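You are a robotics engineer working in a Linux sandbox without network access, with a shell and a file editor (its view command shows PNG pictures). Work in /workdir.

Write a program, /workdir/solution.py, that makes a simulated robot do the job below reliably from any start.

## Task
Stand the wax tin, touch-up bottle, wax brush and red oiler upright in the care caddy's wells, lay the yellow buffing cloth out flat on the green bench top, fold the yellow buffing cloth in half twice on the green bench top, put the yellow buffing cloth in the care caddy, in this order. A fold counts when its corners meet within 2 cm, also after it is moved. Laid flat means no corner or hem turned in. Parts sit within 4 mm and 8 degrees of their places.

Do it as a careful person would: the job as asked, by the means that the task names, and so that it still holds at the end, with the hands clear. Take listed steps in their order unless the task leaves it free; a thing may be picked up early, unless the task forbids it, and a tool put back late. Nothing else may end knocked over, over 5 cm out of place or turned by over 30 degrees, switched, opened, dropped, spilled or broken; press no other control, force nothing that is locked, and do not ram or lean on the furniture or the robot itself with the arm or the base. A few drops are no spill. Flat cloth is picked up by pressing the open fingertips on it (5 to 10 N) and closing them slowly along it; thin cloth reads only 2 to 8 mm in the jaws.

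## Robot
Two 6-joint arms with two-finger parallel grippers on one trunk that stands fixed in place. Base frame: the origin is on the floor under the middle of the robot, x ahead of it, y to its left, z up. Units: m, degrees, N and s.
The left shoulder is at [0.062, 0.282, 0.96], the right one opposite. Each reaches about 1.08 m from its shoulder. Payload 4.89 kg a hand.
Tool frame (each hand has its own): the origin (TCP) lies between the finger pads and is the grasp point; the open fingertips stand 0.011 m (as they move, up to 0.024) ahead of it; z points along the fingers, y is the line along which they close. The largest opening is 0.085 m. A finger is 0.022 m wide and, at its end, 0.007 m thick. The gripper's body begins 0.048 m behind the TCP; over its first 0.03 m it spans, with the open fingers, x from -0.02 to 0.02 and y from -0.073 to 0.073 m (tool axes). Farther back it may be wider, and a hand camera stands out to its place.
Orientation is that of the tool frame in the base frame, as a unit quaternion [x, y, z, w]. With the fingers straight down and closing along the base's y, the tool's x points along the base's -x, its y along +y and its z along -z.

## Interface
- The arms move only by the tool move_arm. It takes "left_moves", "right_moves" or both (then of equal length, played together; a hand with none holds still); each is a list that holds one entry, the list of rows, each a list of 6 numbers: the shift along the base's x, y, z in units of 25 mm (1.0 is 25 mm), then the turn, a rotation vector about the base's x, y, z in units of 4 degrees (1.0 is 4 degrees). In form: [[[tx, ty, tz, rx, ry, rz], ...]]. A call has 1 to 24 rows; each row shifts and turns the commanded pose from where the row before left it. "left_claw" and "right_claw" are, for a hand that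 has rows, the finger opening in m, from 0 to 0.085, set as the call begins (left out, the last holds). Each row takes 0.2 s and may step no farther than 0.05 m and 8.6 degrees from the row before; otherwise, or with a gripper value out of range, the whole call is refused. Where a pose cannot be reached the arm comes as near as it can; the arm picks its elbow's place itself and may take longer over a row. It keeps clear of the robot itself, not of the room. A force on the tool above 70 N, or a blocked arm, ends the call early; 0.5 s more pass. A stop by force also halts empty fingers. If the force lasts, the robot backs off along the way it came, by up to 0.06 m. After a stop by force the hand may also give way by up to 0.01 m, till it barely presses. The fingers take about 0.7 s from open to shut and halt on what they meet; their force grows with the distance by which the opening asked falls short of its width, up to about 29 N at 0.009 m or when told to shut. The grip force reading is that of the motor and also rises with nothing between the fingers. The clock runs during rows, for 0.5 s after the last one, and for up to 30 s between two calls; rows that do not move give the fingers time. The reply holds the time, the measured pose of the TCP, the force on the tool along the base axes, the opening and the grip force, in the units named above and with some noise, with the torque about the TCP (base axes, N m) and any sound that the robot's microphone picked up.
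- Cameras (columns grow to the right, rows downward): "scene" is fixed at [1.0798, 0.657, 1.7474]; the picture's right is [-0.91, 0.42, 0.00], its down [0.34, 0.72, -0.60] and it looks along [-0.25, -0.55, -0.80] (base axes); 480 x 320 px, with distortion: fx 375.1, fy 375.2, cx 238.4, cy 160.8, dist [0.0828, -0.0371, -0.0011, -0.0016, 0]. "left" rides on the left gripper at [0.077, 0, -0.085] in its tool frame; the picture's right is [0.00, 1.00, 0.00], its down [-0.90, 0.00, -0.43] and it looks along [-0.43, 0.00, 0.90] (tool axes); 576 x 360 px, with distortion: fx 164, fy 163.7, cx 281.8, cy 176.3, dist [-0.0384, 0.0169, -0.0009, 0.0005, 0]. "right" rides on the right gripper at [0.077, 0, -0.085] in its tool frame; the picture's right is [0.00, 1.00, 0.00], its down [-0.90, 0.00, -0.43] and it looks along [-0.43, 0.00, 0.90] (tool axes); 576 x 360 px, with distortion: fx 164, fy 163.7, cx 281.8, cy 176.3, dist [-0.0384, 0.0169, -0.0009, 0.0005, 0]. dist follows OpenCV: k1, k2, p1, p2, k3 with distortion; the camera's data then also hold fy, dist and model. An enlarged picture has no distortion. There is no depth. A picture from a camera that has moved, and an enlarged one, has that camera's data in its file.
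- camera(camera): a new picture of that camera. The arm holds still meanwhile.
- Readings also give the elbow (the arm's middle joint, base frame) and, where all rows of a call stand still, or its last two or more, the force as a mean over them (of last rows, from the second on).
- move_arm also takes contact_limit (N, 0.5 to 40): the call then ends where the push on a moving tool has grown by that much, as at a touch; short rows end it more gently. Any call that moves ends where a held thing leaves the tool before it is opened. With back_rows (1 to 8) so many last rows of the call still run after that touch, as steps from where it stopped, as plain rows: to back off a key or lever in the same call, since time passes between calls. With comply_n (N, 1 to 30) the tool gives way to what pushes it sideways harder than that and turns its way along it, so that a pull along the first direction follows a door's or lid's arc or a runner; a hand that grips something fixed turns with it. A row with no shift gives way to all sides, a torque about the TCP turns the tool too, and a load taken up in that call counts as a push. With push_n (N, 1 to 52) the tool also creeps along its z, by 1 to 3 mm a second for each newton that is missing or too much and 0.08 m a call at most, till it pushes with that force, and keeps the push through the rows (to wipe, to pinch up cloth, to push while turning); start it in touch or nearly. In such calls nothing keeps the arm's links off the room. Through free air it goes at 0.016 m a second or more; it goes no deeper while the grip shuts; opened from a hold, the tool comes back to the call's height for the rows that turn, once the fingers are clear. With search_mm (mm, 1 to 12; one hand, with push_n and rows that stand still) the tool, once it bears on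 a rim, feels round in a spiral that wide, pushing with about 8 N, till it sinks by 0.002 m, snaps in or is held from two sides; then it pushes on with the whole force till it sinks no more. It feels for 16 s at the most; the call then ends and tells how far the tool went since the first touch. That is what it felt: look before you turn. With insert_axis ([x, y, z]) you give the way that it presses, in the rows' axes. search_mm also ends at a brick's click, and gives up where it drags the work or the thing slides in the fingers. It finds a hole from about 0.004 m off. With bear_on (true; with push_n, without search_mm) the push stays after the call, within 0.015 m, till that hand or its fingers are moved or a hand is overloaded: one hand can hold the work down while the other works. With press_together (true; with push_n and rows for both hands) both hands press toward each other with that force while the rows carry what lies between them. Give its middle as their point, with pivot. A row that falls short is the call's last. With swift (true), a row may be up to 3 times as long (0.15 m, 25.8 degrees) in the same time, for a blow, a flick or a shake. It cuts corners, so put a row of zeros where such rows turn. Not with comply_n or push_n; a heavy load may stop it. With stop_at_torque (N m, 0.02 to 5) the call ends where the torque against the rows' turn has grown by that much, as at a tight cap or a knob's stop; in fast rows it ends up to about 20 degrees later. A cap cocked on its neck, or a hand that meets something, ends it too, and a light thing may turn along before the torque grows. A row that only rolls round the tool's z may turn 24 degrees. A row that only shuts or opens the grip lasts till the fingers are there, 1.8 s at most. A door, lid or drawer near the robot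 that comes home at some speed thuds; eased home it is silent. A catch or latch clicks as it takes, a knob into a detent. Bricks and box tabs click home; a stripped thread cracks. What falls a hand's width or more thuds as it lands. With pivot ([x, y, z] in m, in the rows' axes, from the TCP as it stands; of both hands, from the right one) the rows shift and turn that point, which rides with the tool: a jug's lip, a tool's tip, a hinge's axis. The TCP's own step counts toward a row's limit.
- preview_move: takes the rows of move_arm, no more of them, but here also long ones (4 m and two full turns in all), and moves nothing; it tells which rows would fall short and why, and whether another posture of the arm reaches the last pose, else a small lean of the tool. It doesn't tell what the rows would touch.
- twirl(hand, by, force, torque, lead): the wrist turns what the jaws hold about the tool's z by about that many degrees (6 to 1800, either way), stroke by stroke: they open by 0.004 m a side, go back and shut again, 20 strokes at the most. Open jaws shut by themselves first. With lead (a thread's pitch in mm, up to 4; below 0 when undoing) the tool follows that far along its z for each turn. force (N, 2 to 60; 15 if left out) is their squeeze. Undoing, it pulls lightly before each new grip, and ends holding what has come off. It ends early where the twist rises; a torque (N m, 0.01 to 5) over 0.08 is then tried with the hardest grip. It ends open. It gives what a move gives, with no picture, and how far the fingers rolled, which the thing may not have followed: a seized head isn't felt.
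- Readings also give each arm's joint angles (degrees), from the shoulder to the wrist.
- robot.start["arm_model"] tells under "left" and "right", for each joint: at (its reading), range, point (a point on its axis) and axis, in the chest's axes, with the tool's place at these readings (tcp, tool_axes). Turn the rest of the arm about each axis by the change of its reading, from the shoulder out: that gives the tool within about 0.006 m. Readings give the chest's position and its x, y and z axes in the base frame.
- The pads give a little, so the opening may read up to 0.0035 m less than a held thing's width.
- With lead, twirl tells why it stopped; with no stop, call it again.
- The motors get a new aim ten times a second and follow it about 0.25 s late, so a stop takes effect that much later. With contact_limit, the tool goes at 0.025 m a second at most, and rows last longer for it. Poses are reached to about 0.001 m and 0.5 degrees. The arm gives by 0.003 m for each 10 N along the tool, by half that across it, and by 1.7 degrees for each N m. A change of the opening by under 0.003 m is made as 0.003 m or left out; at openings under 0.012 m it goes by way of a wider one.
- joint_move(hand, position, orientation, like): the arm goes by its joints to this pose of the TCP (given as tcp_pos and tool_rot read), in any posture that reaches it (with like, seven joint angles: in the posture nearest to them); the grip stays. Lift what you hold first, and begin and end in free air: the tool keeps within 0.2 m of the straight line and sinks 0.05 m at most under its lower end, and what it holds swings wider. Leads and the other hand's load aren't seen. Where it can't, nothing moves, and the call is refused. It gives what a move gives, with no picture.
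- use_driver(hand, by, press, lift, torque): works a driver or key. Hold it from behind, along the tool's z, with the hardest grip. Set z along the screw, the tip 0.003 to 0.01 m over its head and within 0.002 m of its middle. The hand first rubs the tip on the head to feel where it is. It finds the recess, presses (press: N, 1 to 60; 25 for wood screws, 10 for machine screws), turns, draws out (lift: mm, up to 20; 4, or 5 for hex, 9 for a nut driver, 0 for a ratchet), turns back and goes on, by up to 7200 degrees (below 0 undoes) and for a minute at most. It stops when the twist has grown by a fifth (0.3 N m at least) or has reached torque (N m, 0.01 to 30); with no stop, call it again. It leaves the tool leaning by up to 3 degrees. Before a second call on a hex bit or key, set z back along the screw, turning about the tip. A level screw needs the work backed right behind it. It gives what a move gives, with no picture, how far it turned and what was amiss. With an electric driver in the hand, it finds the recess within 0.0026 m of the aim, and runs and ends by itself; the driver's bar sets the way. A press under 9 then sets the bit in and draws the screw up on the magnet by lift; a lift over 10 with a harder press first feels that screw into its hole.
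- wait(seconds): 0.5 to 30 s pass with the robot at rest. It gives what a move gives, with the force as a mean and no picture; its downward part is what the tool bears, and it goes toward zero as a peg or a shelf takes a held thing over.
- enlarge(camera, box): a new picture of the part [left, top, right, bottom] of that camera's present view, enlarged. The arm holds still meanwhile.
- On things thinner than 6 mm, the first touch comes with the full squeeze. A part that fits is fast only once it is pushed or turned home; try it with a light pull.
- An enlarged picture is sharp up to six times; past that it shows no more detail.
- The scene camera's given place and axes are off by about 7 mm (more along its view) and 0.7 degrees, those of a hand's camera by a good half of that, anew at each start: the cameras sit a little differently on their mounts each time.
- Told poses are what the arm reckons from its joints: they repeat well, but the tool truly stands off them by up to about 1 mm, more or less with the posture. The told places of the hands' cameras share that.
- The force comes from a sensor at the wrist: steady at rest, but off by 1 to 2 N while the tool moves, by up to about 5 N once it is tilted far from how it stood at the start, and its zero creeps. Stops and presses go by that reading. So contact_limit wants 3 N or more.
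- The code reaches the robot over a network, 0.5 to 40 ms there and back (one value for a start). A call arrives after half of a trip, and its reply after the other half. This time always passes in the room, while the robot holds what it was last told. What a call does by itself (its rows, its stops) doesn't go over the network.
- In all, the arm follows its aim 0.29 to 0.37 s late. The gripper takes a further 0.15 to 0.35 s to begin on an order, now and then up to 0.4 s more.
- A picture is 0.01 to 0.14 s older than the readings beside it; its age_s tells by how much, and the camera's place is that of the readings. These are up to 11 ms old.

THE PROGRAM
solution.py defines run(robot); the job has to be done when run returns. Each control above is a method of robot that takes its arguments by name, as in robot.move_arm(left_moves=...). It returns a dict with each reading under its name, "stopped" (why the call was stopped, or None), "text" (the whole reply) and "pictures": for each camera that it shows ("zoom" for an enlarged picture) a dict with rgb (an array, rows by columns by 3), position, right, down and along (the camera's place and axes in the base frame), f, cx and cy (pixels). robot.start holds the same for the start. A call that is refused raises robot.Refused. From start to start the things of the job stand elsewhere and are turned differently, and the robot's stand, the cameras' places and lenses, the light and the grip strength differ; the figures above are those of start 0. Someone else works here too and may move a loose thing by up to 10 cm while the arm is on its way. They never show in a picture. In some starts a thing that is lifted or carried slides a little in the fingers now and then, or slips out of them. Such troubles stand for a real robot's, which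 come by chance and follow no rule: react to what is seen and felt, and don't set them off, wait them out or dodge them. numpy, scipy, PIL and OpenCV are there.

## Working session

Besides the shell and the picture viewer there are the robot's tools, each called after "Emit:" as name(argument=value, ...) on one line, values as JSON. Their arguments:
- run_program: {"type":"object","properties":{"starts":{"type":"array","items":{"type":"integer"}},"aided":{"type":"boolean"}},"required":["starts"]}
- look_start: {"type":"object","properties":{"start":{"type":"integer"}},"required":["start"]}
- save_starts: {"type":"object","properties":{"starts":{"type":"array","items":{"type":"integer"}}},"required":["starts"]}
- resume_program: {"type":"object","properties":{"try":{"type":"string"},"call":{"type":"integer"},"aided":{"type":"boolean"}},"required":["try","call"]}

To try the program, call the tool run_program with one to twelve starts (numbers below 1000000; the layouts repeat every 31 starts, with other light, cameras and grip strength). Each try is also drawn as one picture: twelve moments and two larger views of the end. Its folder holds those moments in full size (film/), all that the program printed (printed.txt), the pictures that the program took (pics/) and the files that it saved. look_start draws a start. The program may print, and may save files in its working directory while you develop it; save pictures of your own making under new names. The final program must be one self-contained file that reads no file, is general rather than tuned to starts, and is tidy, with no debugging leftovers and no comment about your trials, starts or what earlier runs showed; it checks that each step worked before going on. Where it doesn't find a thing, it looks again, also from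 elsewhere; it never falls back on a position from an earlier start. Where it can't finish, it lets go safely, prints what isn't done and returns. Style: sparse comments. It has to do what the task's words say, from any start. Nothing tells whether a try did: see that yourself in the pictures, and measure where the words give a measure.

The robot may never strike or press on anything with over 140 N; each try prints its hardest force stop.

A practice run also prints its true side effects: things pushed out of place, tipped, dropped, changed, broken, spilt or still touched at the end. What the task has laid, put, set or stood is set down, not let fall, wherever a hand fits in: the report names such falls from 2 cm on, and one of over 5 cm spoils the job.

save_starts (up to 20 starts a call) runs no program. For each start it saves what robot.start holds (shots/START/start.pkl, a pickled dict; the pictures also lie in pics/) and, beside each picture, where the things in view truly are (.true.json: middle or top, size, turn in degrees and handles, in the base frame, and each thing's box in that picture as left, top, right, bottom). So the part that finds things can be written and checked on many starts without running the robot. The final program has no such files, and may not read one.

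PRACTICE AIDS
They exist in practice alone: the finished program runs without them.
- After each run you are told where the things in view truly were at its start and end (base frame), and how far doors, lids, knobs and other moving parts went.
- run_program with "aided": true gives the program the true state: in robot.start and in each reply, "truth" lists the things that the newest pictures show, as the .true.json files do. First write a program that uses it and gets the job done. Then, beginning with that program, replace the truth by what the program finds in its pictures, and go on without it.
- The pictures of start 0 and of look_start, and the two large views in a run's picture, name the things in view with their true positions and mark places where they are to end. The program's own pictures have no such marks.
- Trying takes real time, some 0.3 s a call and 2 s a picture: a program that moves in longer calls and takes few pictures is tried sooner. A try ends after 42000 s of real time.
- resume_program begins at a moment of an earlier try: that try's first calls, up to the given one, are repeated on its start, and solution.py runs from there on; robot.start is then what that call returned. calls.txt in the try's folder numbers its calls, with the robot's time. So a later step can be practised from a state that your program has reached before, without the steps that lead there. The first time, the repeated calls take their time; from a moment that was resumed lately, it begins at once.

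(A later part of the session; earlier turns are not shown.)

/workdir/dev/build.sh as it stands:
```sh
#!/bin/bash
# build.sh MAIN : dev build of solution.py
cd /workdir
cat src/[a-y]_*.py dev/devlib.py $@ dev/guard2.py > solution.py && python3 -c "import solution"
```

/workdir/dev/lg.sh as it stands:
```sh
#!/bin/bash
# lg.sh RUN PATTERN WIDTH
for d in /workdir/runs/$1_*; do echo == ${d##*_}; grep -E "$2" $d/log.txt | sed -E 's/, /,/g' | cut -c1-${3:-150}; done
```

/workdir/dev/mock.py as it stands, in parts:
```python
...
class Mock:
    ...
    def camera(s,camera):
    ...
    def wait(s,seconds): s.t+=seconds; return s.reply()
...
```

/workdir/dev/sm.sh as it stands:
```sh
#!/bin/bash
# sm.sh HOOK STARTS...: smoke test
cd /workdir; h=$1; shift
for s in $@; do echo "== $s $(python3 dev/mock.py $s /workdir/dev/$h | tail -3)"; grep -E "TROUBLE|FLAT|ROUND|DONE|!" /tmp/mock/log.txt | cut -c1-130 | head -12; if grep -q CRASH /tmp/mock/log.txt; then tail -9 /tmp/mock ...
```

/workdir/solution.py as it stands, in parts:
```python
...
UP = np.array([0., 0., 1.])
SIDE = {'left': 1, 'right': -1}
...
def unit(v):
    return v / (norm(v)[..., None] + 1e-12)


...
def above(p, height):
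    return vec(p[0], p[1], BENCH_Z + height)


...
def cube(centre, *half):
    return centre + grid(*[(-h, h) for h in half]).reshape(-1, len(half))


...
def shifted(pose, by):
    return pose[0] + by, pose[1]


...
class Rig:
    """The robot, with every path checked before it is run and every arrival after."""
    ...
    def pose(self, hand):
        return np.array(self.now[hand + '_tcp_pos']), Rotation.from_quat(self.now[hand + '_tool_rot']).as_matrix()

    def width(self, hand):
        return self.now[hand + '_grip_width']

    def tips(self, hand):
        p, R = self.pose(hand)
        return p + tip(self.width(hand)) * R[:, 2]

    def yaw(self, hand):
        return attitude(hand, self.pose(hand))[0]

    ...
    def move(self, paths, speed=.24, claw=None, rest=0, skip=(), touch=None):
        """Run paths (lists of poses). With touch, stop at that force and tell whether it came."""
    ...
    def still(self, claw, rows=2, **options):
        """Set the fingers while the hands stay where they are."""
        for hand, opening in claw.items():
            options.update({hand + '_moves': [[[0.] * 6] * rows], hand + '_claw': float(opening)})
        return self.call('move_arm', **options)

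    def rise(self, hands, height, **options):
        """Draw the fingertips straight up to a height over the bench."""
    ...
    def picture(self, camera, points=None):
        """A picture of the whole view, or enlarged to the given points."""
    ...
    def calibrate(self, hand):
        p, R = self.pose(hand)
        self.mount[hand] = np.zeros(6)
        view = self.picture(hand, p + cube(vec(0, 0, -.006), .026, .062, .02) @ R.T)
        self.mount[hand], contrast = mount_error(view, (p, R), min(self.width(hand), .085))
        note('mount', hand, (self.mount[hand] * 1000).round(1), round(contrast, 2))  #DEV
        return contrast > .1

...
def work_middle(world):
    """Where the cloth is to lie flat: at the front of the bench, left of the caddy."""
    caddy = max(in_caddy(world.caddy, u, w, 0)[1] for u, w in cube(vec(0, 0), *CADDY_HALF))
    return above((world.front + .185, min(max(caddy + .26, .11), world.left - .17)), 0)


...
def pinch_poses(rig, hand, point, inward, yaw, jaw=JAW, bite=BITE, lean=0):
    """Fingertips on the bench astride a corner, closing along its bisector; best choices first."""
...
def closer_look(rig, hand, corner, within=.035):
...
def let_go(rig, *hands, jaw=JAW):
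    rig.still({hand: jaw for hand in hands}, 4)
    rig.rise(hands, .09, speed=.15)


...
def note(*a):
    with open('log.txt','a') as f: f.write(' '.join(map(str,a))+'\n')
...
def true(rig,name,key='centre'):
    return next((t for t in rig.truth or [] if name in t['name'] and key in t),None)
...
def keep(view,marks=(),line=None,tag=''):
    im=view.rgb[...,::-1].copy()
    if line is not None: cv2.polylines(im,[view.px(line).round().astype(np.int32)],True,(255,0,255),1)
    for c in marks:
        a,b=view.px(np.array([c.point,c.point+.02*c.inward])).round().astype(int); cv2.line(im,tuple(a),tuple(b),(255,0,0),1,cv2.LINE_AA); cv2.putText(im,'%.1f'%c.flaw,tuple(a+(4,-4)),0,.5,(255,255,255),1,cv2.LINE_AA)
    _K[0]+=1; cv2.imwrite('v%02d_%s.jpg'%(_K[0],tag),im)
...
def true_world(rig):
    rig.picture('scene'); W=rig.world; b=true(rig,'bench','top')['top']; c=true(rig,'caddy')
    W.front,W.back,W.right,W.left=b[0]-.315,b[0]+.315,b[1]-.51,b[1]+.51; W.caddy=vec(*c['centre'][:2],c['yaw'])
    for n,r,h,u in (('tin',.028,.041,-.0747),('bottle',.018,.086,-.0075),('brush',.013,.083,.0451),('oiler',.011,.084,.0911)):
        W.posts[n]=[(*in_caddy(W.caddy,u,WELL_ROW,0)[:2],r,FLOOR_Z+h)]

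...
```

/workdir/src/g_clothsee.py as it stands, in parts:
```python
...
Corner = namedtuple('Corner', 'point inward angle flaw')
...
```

```bash
cd /workdir && bash dev/lg.sh 012 . 150
```

```text
== start33
mount left [-0.4  4.7 -4.3  0.   0.   6.4] 0.38
mount right [ 4.6  0.5  4.6  0.   0.  -0.5] 0.29
ITEMS DONE 54 [0.84       0.12844733 0.74      ]
   cloth [[882,244,1],[970,160,1],[882,232,43],[891,342,1]] 0.15 top 74 t=100/84
   shape [140. 127. 226. 124.] blunt 45 skew 84 area 0.194
ROUND 0 area 0.19 flaws [1.7,3.3,4.3,5.9,6.8] pairs [] call 57
   corner left [0.892 0.344] az -50 angle 107 flaw 2.3 true 3 off [-1. -2. -1.]
   pinch left 0.0012 lean 0 z 0.7442
TROUBLE the cloth is not in the left hand
   cloth [[763,-69,1],[794,-59,1],[694,15,1],[811,54,1]] 0.16 top 73 t=124/127
   shape [240.  89. 101. 213.] blunt 83 skew 146 area 0.195
ROUND 1 area 0.20 flaws [0.9,3.2,3.6,3.8,4.5] pairs [11.2] call 71
   corner left [0.692 0.014] az -64 angle 88 flaw 0.6 true 2 off [ 2.  1. -1.]
   pinch left 0.0 lean 0 z 0.7421
   corner left [0.7   0.016] az -70 angle 98 flaw 1.0 true 2 off [ 1.  1. -1.]
   pinch left 0.0 lean 0 z 0.7426
   corner left [0.698 0.014] az -65 angle 105 flaw 1.0 true 2 off [ 2.  2. -1.]
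   pinch left 0.0029 lean 0 z 0.7418
   hangs 0.404
   cloth [[764,-44,85],[790,-47,212],[797,-10,481],[872,-27,230]] 0.08 top 502 t=158/220
   corner right [0.713 0.058] az 74 angle 57 flaw 4.3 true 0 off [-3.  2. 10.]
   pinch right 0.0 lean 0 z 0.7427
   corner right [0.704 0.051] az 51 angle 51 flaw 3.6 true 0 off [ 0. -1. -1.]
   pinch right 0.002 lean 0 z 0.7430
   taut 0.408
   cloth [[875,-76,258],[831,157,53],[878,333,260],[875,150,71]] 0.15 top 276 t=188/350
   cloth [[705,-70,6],[898,173,1],[698,332,1],[890,152,3]] 0.46 top 20 t=197/384
   corner left [0.897 0.176] az -166 angle 107 flaw 1.8 true 1 off [ 1. -3. -1.]
   pinch left 0.0 lean 0 z 0.7423
   corner left [0.898 0.173] az -163 angle 112 flaw 2.1 true 1 off [ 1. -1. -1.]
   pinch left 0.0023 lean 0 z 0.7423
   taut 0.297
   cloth [[711,-13,328],[711,275,331],[686,295,39],[710,260,348]] 0.12 top 348 t=221/473
   cloth [[999,-23,4],[999,281,1],[713,312,1],[1011,265,10]] 0.45 top 23 t=237/508
   shape [290. 319. 436.   1.] blunt 22 skew 147 area 0.526
ROUND 2 area 0.53 flaws [3.3,3.4,7.0,7.5] pairs [11.2,11.7,11.9] call 150
   corner left [1.012 0.263] az -163 angle 146 flaw 4.7 true 3 off [-1.  2.  8.]
   pinch left 0.0023 lean 24 z 0.7464
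   hangs 0.290
   cloth [[834,13,177],[771,-11,475],[746,-68,188],[795,-10,493]] 0.1 top 493 t=250/540
   corner right [0.75  0.012] az 82 angle 61 flaw 2.8 true 2 off [-3.  0.  7.]
   pinch right 0.0016 lean 0 z 0.7425
   taut 0.292
   cloth [[965,281,1],[850,275,261],[868,-18,273],[879,274,269]] 0.14 top 275 t=268/599
   cloth [[991,319,1],[673,290,1],[675,-27,1],[679,290,16]] 0.51 top 16 t=286/635
CRASH Traceback (most recent call last):
  File "solution.py",line 886,in run
    try: _run(robot)
         ~~~~^^^^^^^
  File "solution.py",line 882,in run
    Q=spread(rig,3); note('FLAT',rig.n,Q.round(3).tolist())
  File "solution.py",line 832,in spread
    raise Trouble('the cloth does not lie flat')
<run_path>.Trouble: the cloth does not lie flat
real 635
== start38
mount left [-2.9  1.2  1.6  0.   0.  -3.5] 0.19
mount right [ 0.8 -0.5  5.8  0.   0.   6.9] 0.19
ITEMS DONE 44 [0.79 0.11 0.74]
   cloth [[866,207,1],[964,135,1],[895,173,35],[867,287,1]] 0.17 top 61 t=82/72
   shape [ 35. 284. 226. 176.] blunt 58 skew 162 area 0.207
ROUND 0 area 0.21 flaws [3.2,5.1,5.9,6.5,6.7] pairs [] call 47
   corner left [0.963 0.134] az 133 angle 101 flaw 3.1 true 1 off [ 1.  1. -1.]
   pinch left 0.002 lean 12 z 0.7459
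   hangs 0.328
   cloth [[733,-29,221],[750,-64,438],[796,11,260],[813,57,129]] 0.14 top 495 t=94/112
   corner right [0.773 0.038] az 91 angle 122 flaw 3.3 true 3 off [-1. 16. -1.]
   pinch right 0.0024 lean 0 z 0.7422
   taut 0.361
   cloth [[753,147,75],[799,248,260],[853,148,84],[810,-60,251]] 0.35 top 273 t=115/201
   cloth [[777,164,10],[620,248,27],[849,127,1],[647,-52,1]] 0.48 top 32 t=132/241
   shape [360. 265.  44. 389.] blunt 43 skew 148 area 0.586
ROUND 1 area 0.59 flaws [0.7,4.0,4.1,5.7,9.5] pairs [5.6,5.7,15.3] call 80
   corner left [0.856 0.126] az 170 angle 111 flaw 2.2 true 2 off [-7.  1. -1.]
   pinch left 0.0015 lean 0 z 0.7419
   corner right [ 0.621 -0.063] az 39 angle 88 flaw 2.1 true 3 off [29. 11. -1.]
   pinch right 0.0024 lean 0 z 0.7416
TROUBLE the cloth is not in the left hand
   cloth [[745,-2,4],[683,98,1],[731,-64,1],[736,-6,43]] 0.17 top 64 t=180/369
   shape [ 54. 234. 161. 163.] blunt 40 skew 88 area 0.190
ROUND 2 area 0.19 flaws [1.2,2.9,3.2,5.4,5.5] pairs [8.0,10.2,10.9] call 104
   corner left [ 0.743 -0.093] az 85 angle 85 flaw 0.5 true 2 off [-12.  29.  -1.]
   pinch left 0.0 lean 0 z 0.7428
   corner left [ 0.744 -0.096] az 86 angle 92 flaw 0.5 true 2 off [-23.  32.  -1.]
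   pinch left 0.002 lean 0 z 0.7428
   hangs 0.397
   cloth [[703,-67,93],[786,-9,151],[684,-28,429],[737,-34,279]] 0.09 top 491 t=203/434
   corner right [0.678 0.024] az 54 angle 90 flaw 0.2 true 0 off [-3.  1.  5.]
   pinch right 0.0012 lean 0 z 0.7417
   ! 134 move_arm stopped in row 2 (right hand): the held thing left the tool; the commanded pose is now the measured one
TROUBLE stopped in row 2 (right hand): the held thing left the tool; the commanded pose is now the measured one
   cloth [[824,154,1],[809,286,1],[671,162,8],[734,295,14]] 0.24 top 51 t=243/543
   shape [181. 125. 159. 172.] blunt 23 skew 16 area 0.279
CRASH Traceback (most recent call last):
  File "solution.py",line 886,in run
    try: _run(robot)
         ~~~~^^^^^^^
  File "solution.py",line 882,in run
    Q=spread(rig,3); note('FLAT',rig.n,Q.round(3).tolist())
  File "solution.py",line 832,in spread
    raise Trouble('the cloth does not lie flat')
<run_path>.Trouble: the cloth does not lie flat
real 543
== start40
mount left [-1.9  2.3 -8.7  0.   0.   4. ] 0.37
mount right [-7.   4.8  4.   0.   0.  -1.5] 0.28
ITEMS DONE 43 [0.79  0.215 0.74 ]
   cloth [[834,174,1],[879,88,1],[845,163,35],[898,312,1]] 0.18 top 78 t=78/64
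   shape [120. 179. 168. 229.] blunt 38 skew 137 area 0.229
ROUND 0 area 0.23 flaws [3.8,4.3,4.7,5.7,7.3] pairs [12.3,12.7,13.7] call 46
   corner left [0.841 0.105] az -11 angle 104 flaw 5.1 true 1 off [ 38. -17.  -1.]
   pinch left 0.0 lean 0 z 0.7431
   corner left [0.854 0.078] az 47 angle 103 flaw 4.7 true 1 off [31. -3. -1.]
   pinch left 0.0028 lean 0 z 0.7442
   hangs 0.439
   cloth [[746,11,204],[730,76,477],[734,114,212],[703,66,53]] 0.11 top 498 t=105/147
   corner right [0.673 0.143] az 92 angle 45 flaw 6.0 true 3 off [-2. -1.  9.]
   pinch right 0.0025 lean 0 z 0.7422
   taut 0.436
   cloth [[815,235,54],[811,434,258],[846,217,93],[824,-3,271]] 0.22 top 280 t=125/230
   cloth [[935,135,4],[778,410,1],[909,136,3],[655,23,17]] 0.48 top 30 t=136/277
   corner left [0.934 0.135] az 158 angle 88 flaw 0.4 true 0 off [1. 0. 2.]
   pinch left 0.0 lean 0 z 0.7427
   corner left [0.935 0.131] az 157 angle 101 flaw 0.7 true 0 off [0. 1. 3.]
   pinch left 0.0 lean 0 z 0.7427
   corner left [0.934 0.13 ] az 159 angle 102 flaw 0.8 true 0 off [-0. -1.  1.]
   pinch left 0.0028 lean 0 z 0.7424
   taut 0.278
   cloth [[662,355,333],[658,353,45],[662,345,352],[660,83,340]] 0.12 top 352 t=174/436
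   cloth [[961,368,20],[695,356,1],[957,355,26],[957,80,6]] 0.42 top 38 t=189/474
ROUND 1 area 0.50 flaws [2.1,4.2,6.1,6.2,8.4] pairs [7.7,8.9,9.3] call 117
   corner left [0.965 0.363] az -145 angle 105 flaw 2.1 true 0 off [-4.  5. 18.]
   pinch left 0.0028 lean 0 z 0.7430
   hangs 0.436
   cloth [[738,76,490],[694,116,173],[748,60,52],[758,83,164]] 0.07 top 490 t=206/522
   corner right [0.745 0.093] az 94 angle 98 flaw 2.5 true 2 off [-9. 19. 41.]
   pinch right 0.0025 lean 0 z 0.7417
   taut 0.452
   cloth [[819,442,271],[808,196,76],[810,-10,263],[847,195,68]] 0.24 top 279 t=225/584
   cloth [[856,399,1],[894,122,1],[643,29,12],[917,112,1]] 0.46 top 27 t=237/632
   corner left [0.932 0.121] az 177 angle 134 flaw 4.2 true 3 off [-15.  -9.  -1.]
   pinch left 0.002 lean 0 z 0.7420
   taut 0.298
   cloth [[661,389,45],[660,69,51],[659,56,333],[667,354,323]] 0.08 top 349 t=252/692
   cloth [[672,394,4],[676,64,1],[920,81,10],[957,369,1]] 0.85 top 27 t=269/725
   shape [542. 529. 144. 341.] blunt 253 skew 278 area 1.061
ROUND 2 area 1.06 flaws [1.4,4.2] pairs [] call 165
   corner left [0.674 0.065] az 38 angle 106 flaw 1.4 true 1 off [ 2. -1. -1.]
   pinch left 0.002 lean 0 z 0.7418
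   hangs 0.419
   cloth [[764,14,187],[742,75,480],[713,55,197],[767,131,38]] 0.16 top 491 t=281/750
   corner right [0.755 0.127] az 99 angle 101 flaw 1.1 true 3 off [-1. -1.  6.]
   pinch right 0.0017 lean 0 z 0.7413
   taut 0.432
   cloth [[752,217,49],[823,431,259],[910,215,59],[819,-1,279]] 0.46 top 279 t=302/815
   cloth [[911,131,1],[825,396,13],[932,134,1],[651,25,27]] 0.49 top 33 t=314/856
   corner left [0.933 0.136] az 159 angle 92 flaw 0.1 true 2 off [-1. -2. -1.]
   pinch left 0.0 lean 0 z 0.7424
   corner left [0.936 0.13 ] az 153 angle 97 flaw 0.3 true 2 off [ 0. -2. -1.]
   pinch left 0.0 lean 0 z 0.7423
   corner left [0.938 0.131] az 163 angle 97 flaw 0.7 true 2 off [-0. -1. -1.]
   pinch left 0.0056 lean 0 z 0.7427
   taut 0.285
   cloth [[674,98,30],[654,408,78],[660,347,337],[660,73,350]] 0.13 top 355 t=355/998
   cloth [[632,100,1],[717,401,11],[977,383,1],[960,61,3]] 0.9 top 18 t=371/1031
   shape [340. 290. 311. 341.] blunt 12 skew 15 area 1.128
CRASH Traceback (most recent call last):
  File "solution.py",line 886,in run
    try: _run(robot)
         ~~~~^^^^^^^
  File "solution.py",line 882,in run
    Q=spread(rig,3); note('FLAT',rig.n,Q.round(3).tolist())
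  File "solution.py",line 832,in spread
    raise Trouble('the cloth does not lie flat')
<run_path>.Trouble: the cloth does not lie flat
real 1031
== start42
mount left [ 0.3  1.2 -2.   0.   0.   1.7] 0.28
mount right [-2.7  0.4  3.6  0.   0.  -1.8] 0.16
ITEMS DONE 49 [0.79      0.1326008 0.74     ]
   cloth [[836,298,1],[887,195,1],[844,275,29],[878,447,1]] 0.17 top 65 t=78/64
   shape [472. 104. 150. 464.] blunt 254 skew 476 area 0.233
ROUND 0 area 0.23 flaws [5.2,5.2,6.3,8.0,10.2] pairs [] call 52
   corner left [0.847 0.236] az -21 angle 92 flaw 5.3 true 2 off [-3. 39. 27.]
   pinch left 0.002 lean 0 z 0.7458
   hangs 0.212
   cloth [[722,30,475],[734,-44,370],[819,-20,271],[751,19,269]] 0.12 top 501 t=91/103
   corner right [0.79  0.052] az 79 angle 85 flaw 0.2 true 2 off [ 0. -1. -1.]
   pinch right 0.0012 lean 0 z 0.7427
   taut 0.343
   cloth [[865,350,221],[840,203,66],[823,-37,256],[883,192,71]] 0.15 top 277 t=111/168
TROUBLE the cloth is not in the right hand
   cloth [[677,366,1],[865,207,2],[651,-4,3],[867,191,3]] 0.44 top 38 t=132/210
   shape [326. 286.  31. 373.] blunt 27 skew 130 area 0.514
ROUND 1 area 0.51 flaws [2.1,6.2,7.3,7.5,7.5] pairs [11.9,16.9,17.1] call 86
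   corner left [0.681 0.361] az -48 angle 88 flaw 2.7 true 0 off [-4.  5. -1.]
   pinch left 0.0 lean 0 z 0.7449
   corner left [0.663 0.368] az -28 angle 61 flaw 6.2 true 0 off [ 1.  1. -1.]
   pinch left 0.0 lean 0 z 0.7434
   corner left [0.662 0.364] az -10 angle 60 flaw 6.4 true 0 off [ 1.  0. -0.]
   pinch left 0.0024 lean 0 z 0.7439
   hangs 0.416
   cloth [[753,8,478],[710,-61,220],[660,26,78],[699,17,190]] 0.1 top 486 t=168/310
   corner right [0.648 0.101] az 83 angle 55 flaw 6.1 true 2 off [ 9. 13.  3.]
   pinch right 0.002 lean 0 z 0.7436
   ! 124 move_arm stopped in row 2 (left hand): the held thing left the tool; the commanded pose is now the measured one
TROUBLE stopped in row 2 (left hand): the held thing left the tool; the commanded pose is now the measured one
   cloth [[820,160,1],[744,-46,1],[731,27,12],[816,-101,15]] 0.29 top 50 t=213/427
   shape [244.  55. 208. 249.] blunt 37 skew 39 area 0.340
ROUND 2 area 0.34 flaws [1.4,3.8,4.0,4.5,5.9] pairs [8.6,12.0,12.0] call 134
   corner left [0.674 0.083] az -35 angle 86 flaw 2.6 true 2 off [ 57. -56.  10.]
   pinch left 0.002 lean 0 z 0.7437
   hangs 0.353
   cloth [[790,7,106],[729,-24,250],[749,-21,419],[763,-24,193]] 0.08 top 492 t=225/462
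   corner right [0.844 0.026] az 115 angle 93 flaw 0.5 true 0 off [-52.   3.   3.]
   pinch right 0.002 lean 0 z 0.7438
   taut 0.364
   cloth [[774,-47,221],[841,186,56],[816,342,200],[808,106,65]] 0.13 top 266 t=243/533
   cloth [[642,-7,1],[864,180,1],[673,331,16],[822,87,1]] 0.48 top 24 t=260/569
   shape [361. 288.  39. 397.] blunt 45 skew 145 area 0.586
CRASH Traceback (most recent call last):
  File "solution.py",line 886,in run
    try: _run(robot)
         ~~~~^^^^^^^
  File "solution.py",line 882,in run
    Q=spread(rig,3); note('FLAT',rig.n,Q.round(3).tolist())
  File "solution.py",line 832,in spread
    raise Trouble('the cloth does not lie flat')
<run_path>.Trouble: the cloth does not lie flat
real 569
== start47
mount left [-0.1  3.1  0.2  0.   0.   3.6] 0.17
mount right [ 3.4 -1.5  4.2  0.   0.  -0.4] 0.25
ITEMS DONE 60 [0.79 0.11 0.74]
   cloth [[824,195,1],[891,103,1],[843,183,31],[859,303,1]] 0.16 top 80 t=108/90
   shape [ 219.  201. 2267. 1942.] blunt 1984 skew 1786 area 0.209
ROUND 0 area 0.21 flaws [2.2,2.3,2.5,3.5,5.3] pairs [8.1,8.8,10.1] call 63
   corner left [0.842 0.124] az -13 angle 97 flaw 2.4 true 1 off [ 49. -21.  -1.]
   pinch left 0.0017 lean 0 z 0.7455
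   hangs 0.289
   cloth [[697,-43,306],[787,-73,418],[705,3,264],[821,1,178]] 0.12 top 506 t=121/128
   corner right [0.845 0.045] az 80 angle 93 flaw 1.0 true 3 off [ 0.  0. -1.]
   pinch right 0.0019 lean 3 z 0.7425
   taut 0.309
   cloth [[807,137,111],[811,193,225],[808,167,59],[825,-44,259]] 0.2 top 282 t=142/206
   cloth [[777,119,2],[613,178,1],[784,153,1],[651,-48,1]] 0.3 top 45 t=160/241
   shape [325. 188.   6. 357.] blunt 52 skew 173 area 0.366
ROUND 1 area 0.37 flaws [2.3,2.5,2.5,2.8,4.1] pairs [6.7,7.1,8.1] call 96
   corner left [0.812 0.144] az 175 angle 110 flaw 2.0 true 2 off [-28.   9.  -1.]
   pinch left 0.0019 lean 0 z 0.7421
   hangs 0.415
   cloth [[740,11,51],[710,-109,226],[718,-24,456],[741,-8,157]] 0.1 top 489 t=179/295
   corner right [0.759 0.036] az 145 angle 100 flaw 3.0 true 0 off [-18.  -1.  -1.]
   pinch right 0.0 lean 0 z 0.7427
   corner right [0.759 0.029] az 149 angle 112 flaw 3.5 true 0 off [-45. -23.  -1.]
   pinch right 0.0024 lean 0 z 0.7426
   taut 0.397
   cloth [[796,-110,223],[816,129,71],[805,296,256],[842,45,109]] 0.15 top 274 t=212/414
   cloth [[650,-90,1],[834,156,4],[625,275,1],[825,62,5]] 0.43 top 27 t=222/445
   corner left [0.834 0.156] az -166 angle 92 flaw 0.2 true 1 off [ 0. -0.  2.]
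   pinch left 0.0017 lean 0 z 0.7416
   taut 0.316
   cloth [[677,-43,290],[660,267,353],[686,237,32],[694,-66,84]] 0.1 top 353 t=236/497
   cloth [[937,-46,1],[956,260,5],[637,232,2],[769,-11,1]] 0.76 top 28 t=251/531
   shape [290. 272. 298. 314.] blunt 31 skew 12 area 0.944
ROUND 2 area 0.94 flaws [0.4,1.7,3.5,3.7,4.2] pairs [3.0,4.6,6.4] call 151
   corner left [0.956 0.26 ] az -146 angle 86 flaw 0.2 true 1 off [0. 0. 3.]
   pinch left 0.0012 lean 0 z 0.7417
   corner right [0.638 0.232] az -37 angle 96 flaw 0.5 true 2 off [-1. -0. -0.]
   pinch right 0.0012 lean 0 z 0.7420
TROUBLE the cloth is not in the right hand
   cloth [[669,145,4],[717,189,30],[672,178,1],[606,303,5]] 0.26 top 54 t=292/630
   shape [264. 108. 165. 243.] blunt 63 skew 158 area 0.317
CRASH Traceback (most recent call last):
  File "solution.py",line 886,in run
    try: _run(robot)
         ~~~~^^^^^^^
  File "solution.py",line 882,in run
    Q=spread(rig,3); note('FLAT',rig.n,Q.round(3).tolist())
  File "solution.py",line 832,in spread
    raise Trouble('the cloth does not lie flat')
<run_path>.Trouble: the cloth does not lie flat
real 630
== start55
mount left [-1.2  2.5 -4.9  0.   0.  -2.5] 0.28
mount right [ 1.   3.5 -0.1  0.   0.   2.6] 0.16
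ITEMS DONE 44 [0.79  0.215 0.74 ]
   cloth [[893,172,1],[944,61,5],[885,148,25],[928,244,1]] 0.15 top 80 t=95/96
   shape [165. 310. 306. 137.] blunt 182 skew 313 area 0.211
ROUND 0 area 0.21 flaws [2.1,4.0,4.4,4.9,6.1] pairs [10.4,11.9,13.2] call 47
   corner left [0.958 0.267] az -94 angle 106 flaw 2.4 true 3 off [-30. -23.  -1.]
   pinch left 0.0067 lean 0 z 0.7451
   hangs 0.364
   cloth [[796,112,162],[741,43,117],[756,102,330],[733,69,369]] 0.1 top 492 t=108/132
   corner right [0.706 0.1  ] az 72 angle 85 flaw 1.0 true 1 off [ 2. -1. -1.]
   pinch right 0.0016 lean 0 z 0.7415
   taut 0.380
   cloth [[850,188,40],[820,26,264],[798,308,122],[807,406,145]] 0.26 top 273 t=127/189
   cloth [[908,195,1],[651,30,11],[753,313,1],[734,439,1]] 0.67 top 23 t=136/219
   corner left [0.908 0.196] az 169 angle 90 flaw 0.3 true 0 off [ 0. -1. -1.]
   pinch left 0.0011 lean 0 z 0.7419
   ! 85 move_arm stopped in row 1 (left hand): the held thing left the tool; the commanded pose is now the measured one
TROUBLE stopped in row 1 (left hand): the held thing left the tool; the commanded pose is now the measured one
   cloth [[776,211,1],[711,108,37],[681,82,5],[711,88,1]] 0.21 top 59 t=174/308
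   shape [171. 126. 191. 213.] blunt 40 skew 122 area 0.256
ROUND 1 area 0.26 flaws [0.3,3.5,4.4,7.4,10.4] pairs [6.5,11.5,13.9] call 95
   corner left [ 0.644 -0.001] az 31 angle 97 flaw 0.3 true 2 off [37. 83.  3.]
   pinch left 0.0024 lean 0 z 0.7429
   hangs 0.337
   cloth [[763,54,147],[725,89,102],[722,118,310],[773,41,390]] 0.12 top 490 t=186/339
   corner right [0.776 0.114] az 62 angle 96 flaw 0.4 true 0 off [ 1. -2. -1.]
   pinch right 0.0016 lean 0 z 0.7415
   taut 0.333
   cloth [[823,50,258],[795,166,1],[808,449,94],[824,287,263]] 0.17 top 271 t=204/406
   cloth [[648,46,12],[817,178,1],[664,385,9],[653,290,1]] 0.5 top 36 t=221/440
   shape [302. 303.  80. 334.] blunt 43 skew 77 area 0.598
ROUND 2 area 0.60 flaws [1.7,2.7,3.5,4.6,5.5] pairs [6.2,7.4,8.5] call 128
   corner left [0.868 0.166] az 154 angle 116 flaw 2.0 true 1 off [-51.  12.  -1.]
   pinch left 0.0027 lean 0 z 0.7427
   hangs 0.339
   cloth [[701,107,249],[753,44,445],[757,77,190],[771,128,97]] 0.13 top 493 t=233/472
   corner right [0.697 0.132] az 38 angle 82 flaw 1.4 true 3 off [53. 14. -1.]
   pinch right 0.0027 lean 0 z 0.7428
   taut 0.343
   cloth [[801,185,158],[813,355,268],[842,247,6],[797,20,205]] 0.2 top 272 t=253/544
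   cloth [[713,178,1],[641,325,17],[865,243,1],[677,-1,1]] 0.61 top 35 t=270/580
   shape [262. 195. 382. 340.] blunt 53 skew 127 area 0.754
CRASH Traceback (most recent call last):
  File "solution.py",line 886,in run
    try: _run(robot)
         ~~~~^^^^^^^
  File "solution.py",line 882,in run
    Q=spread(rig,3); note('FLAT',rig.n,Q.round(3).tolist())
  File "solution.py",line 832,in spread
    raise Trouble('the cloth does not lie flat')
<run_path>.Trouble: the cloth does not lie flat
real 580
```

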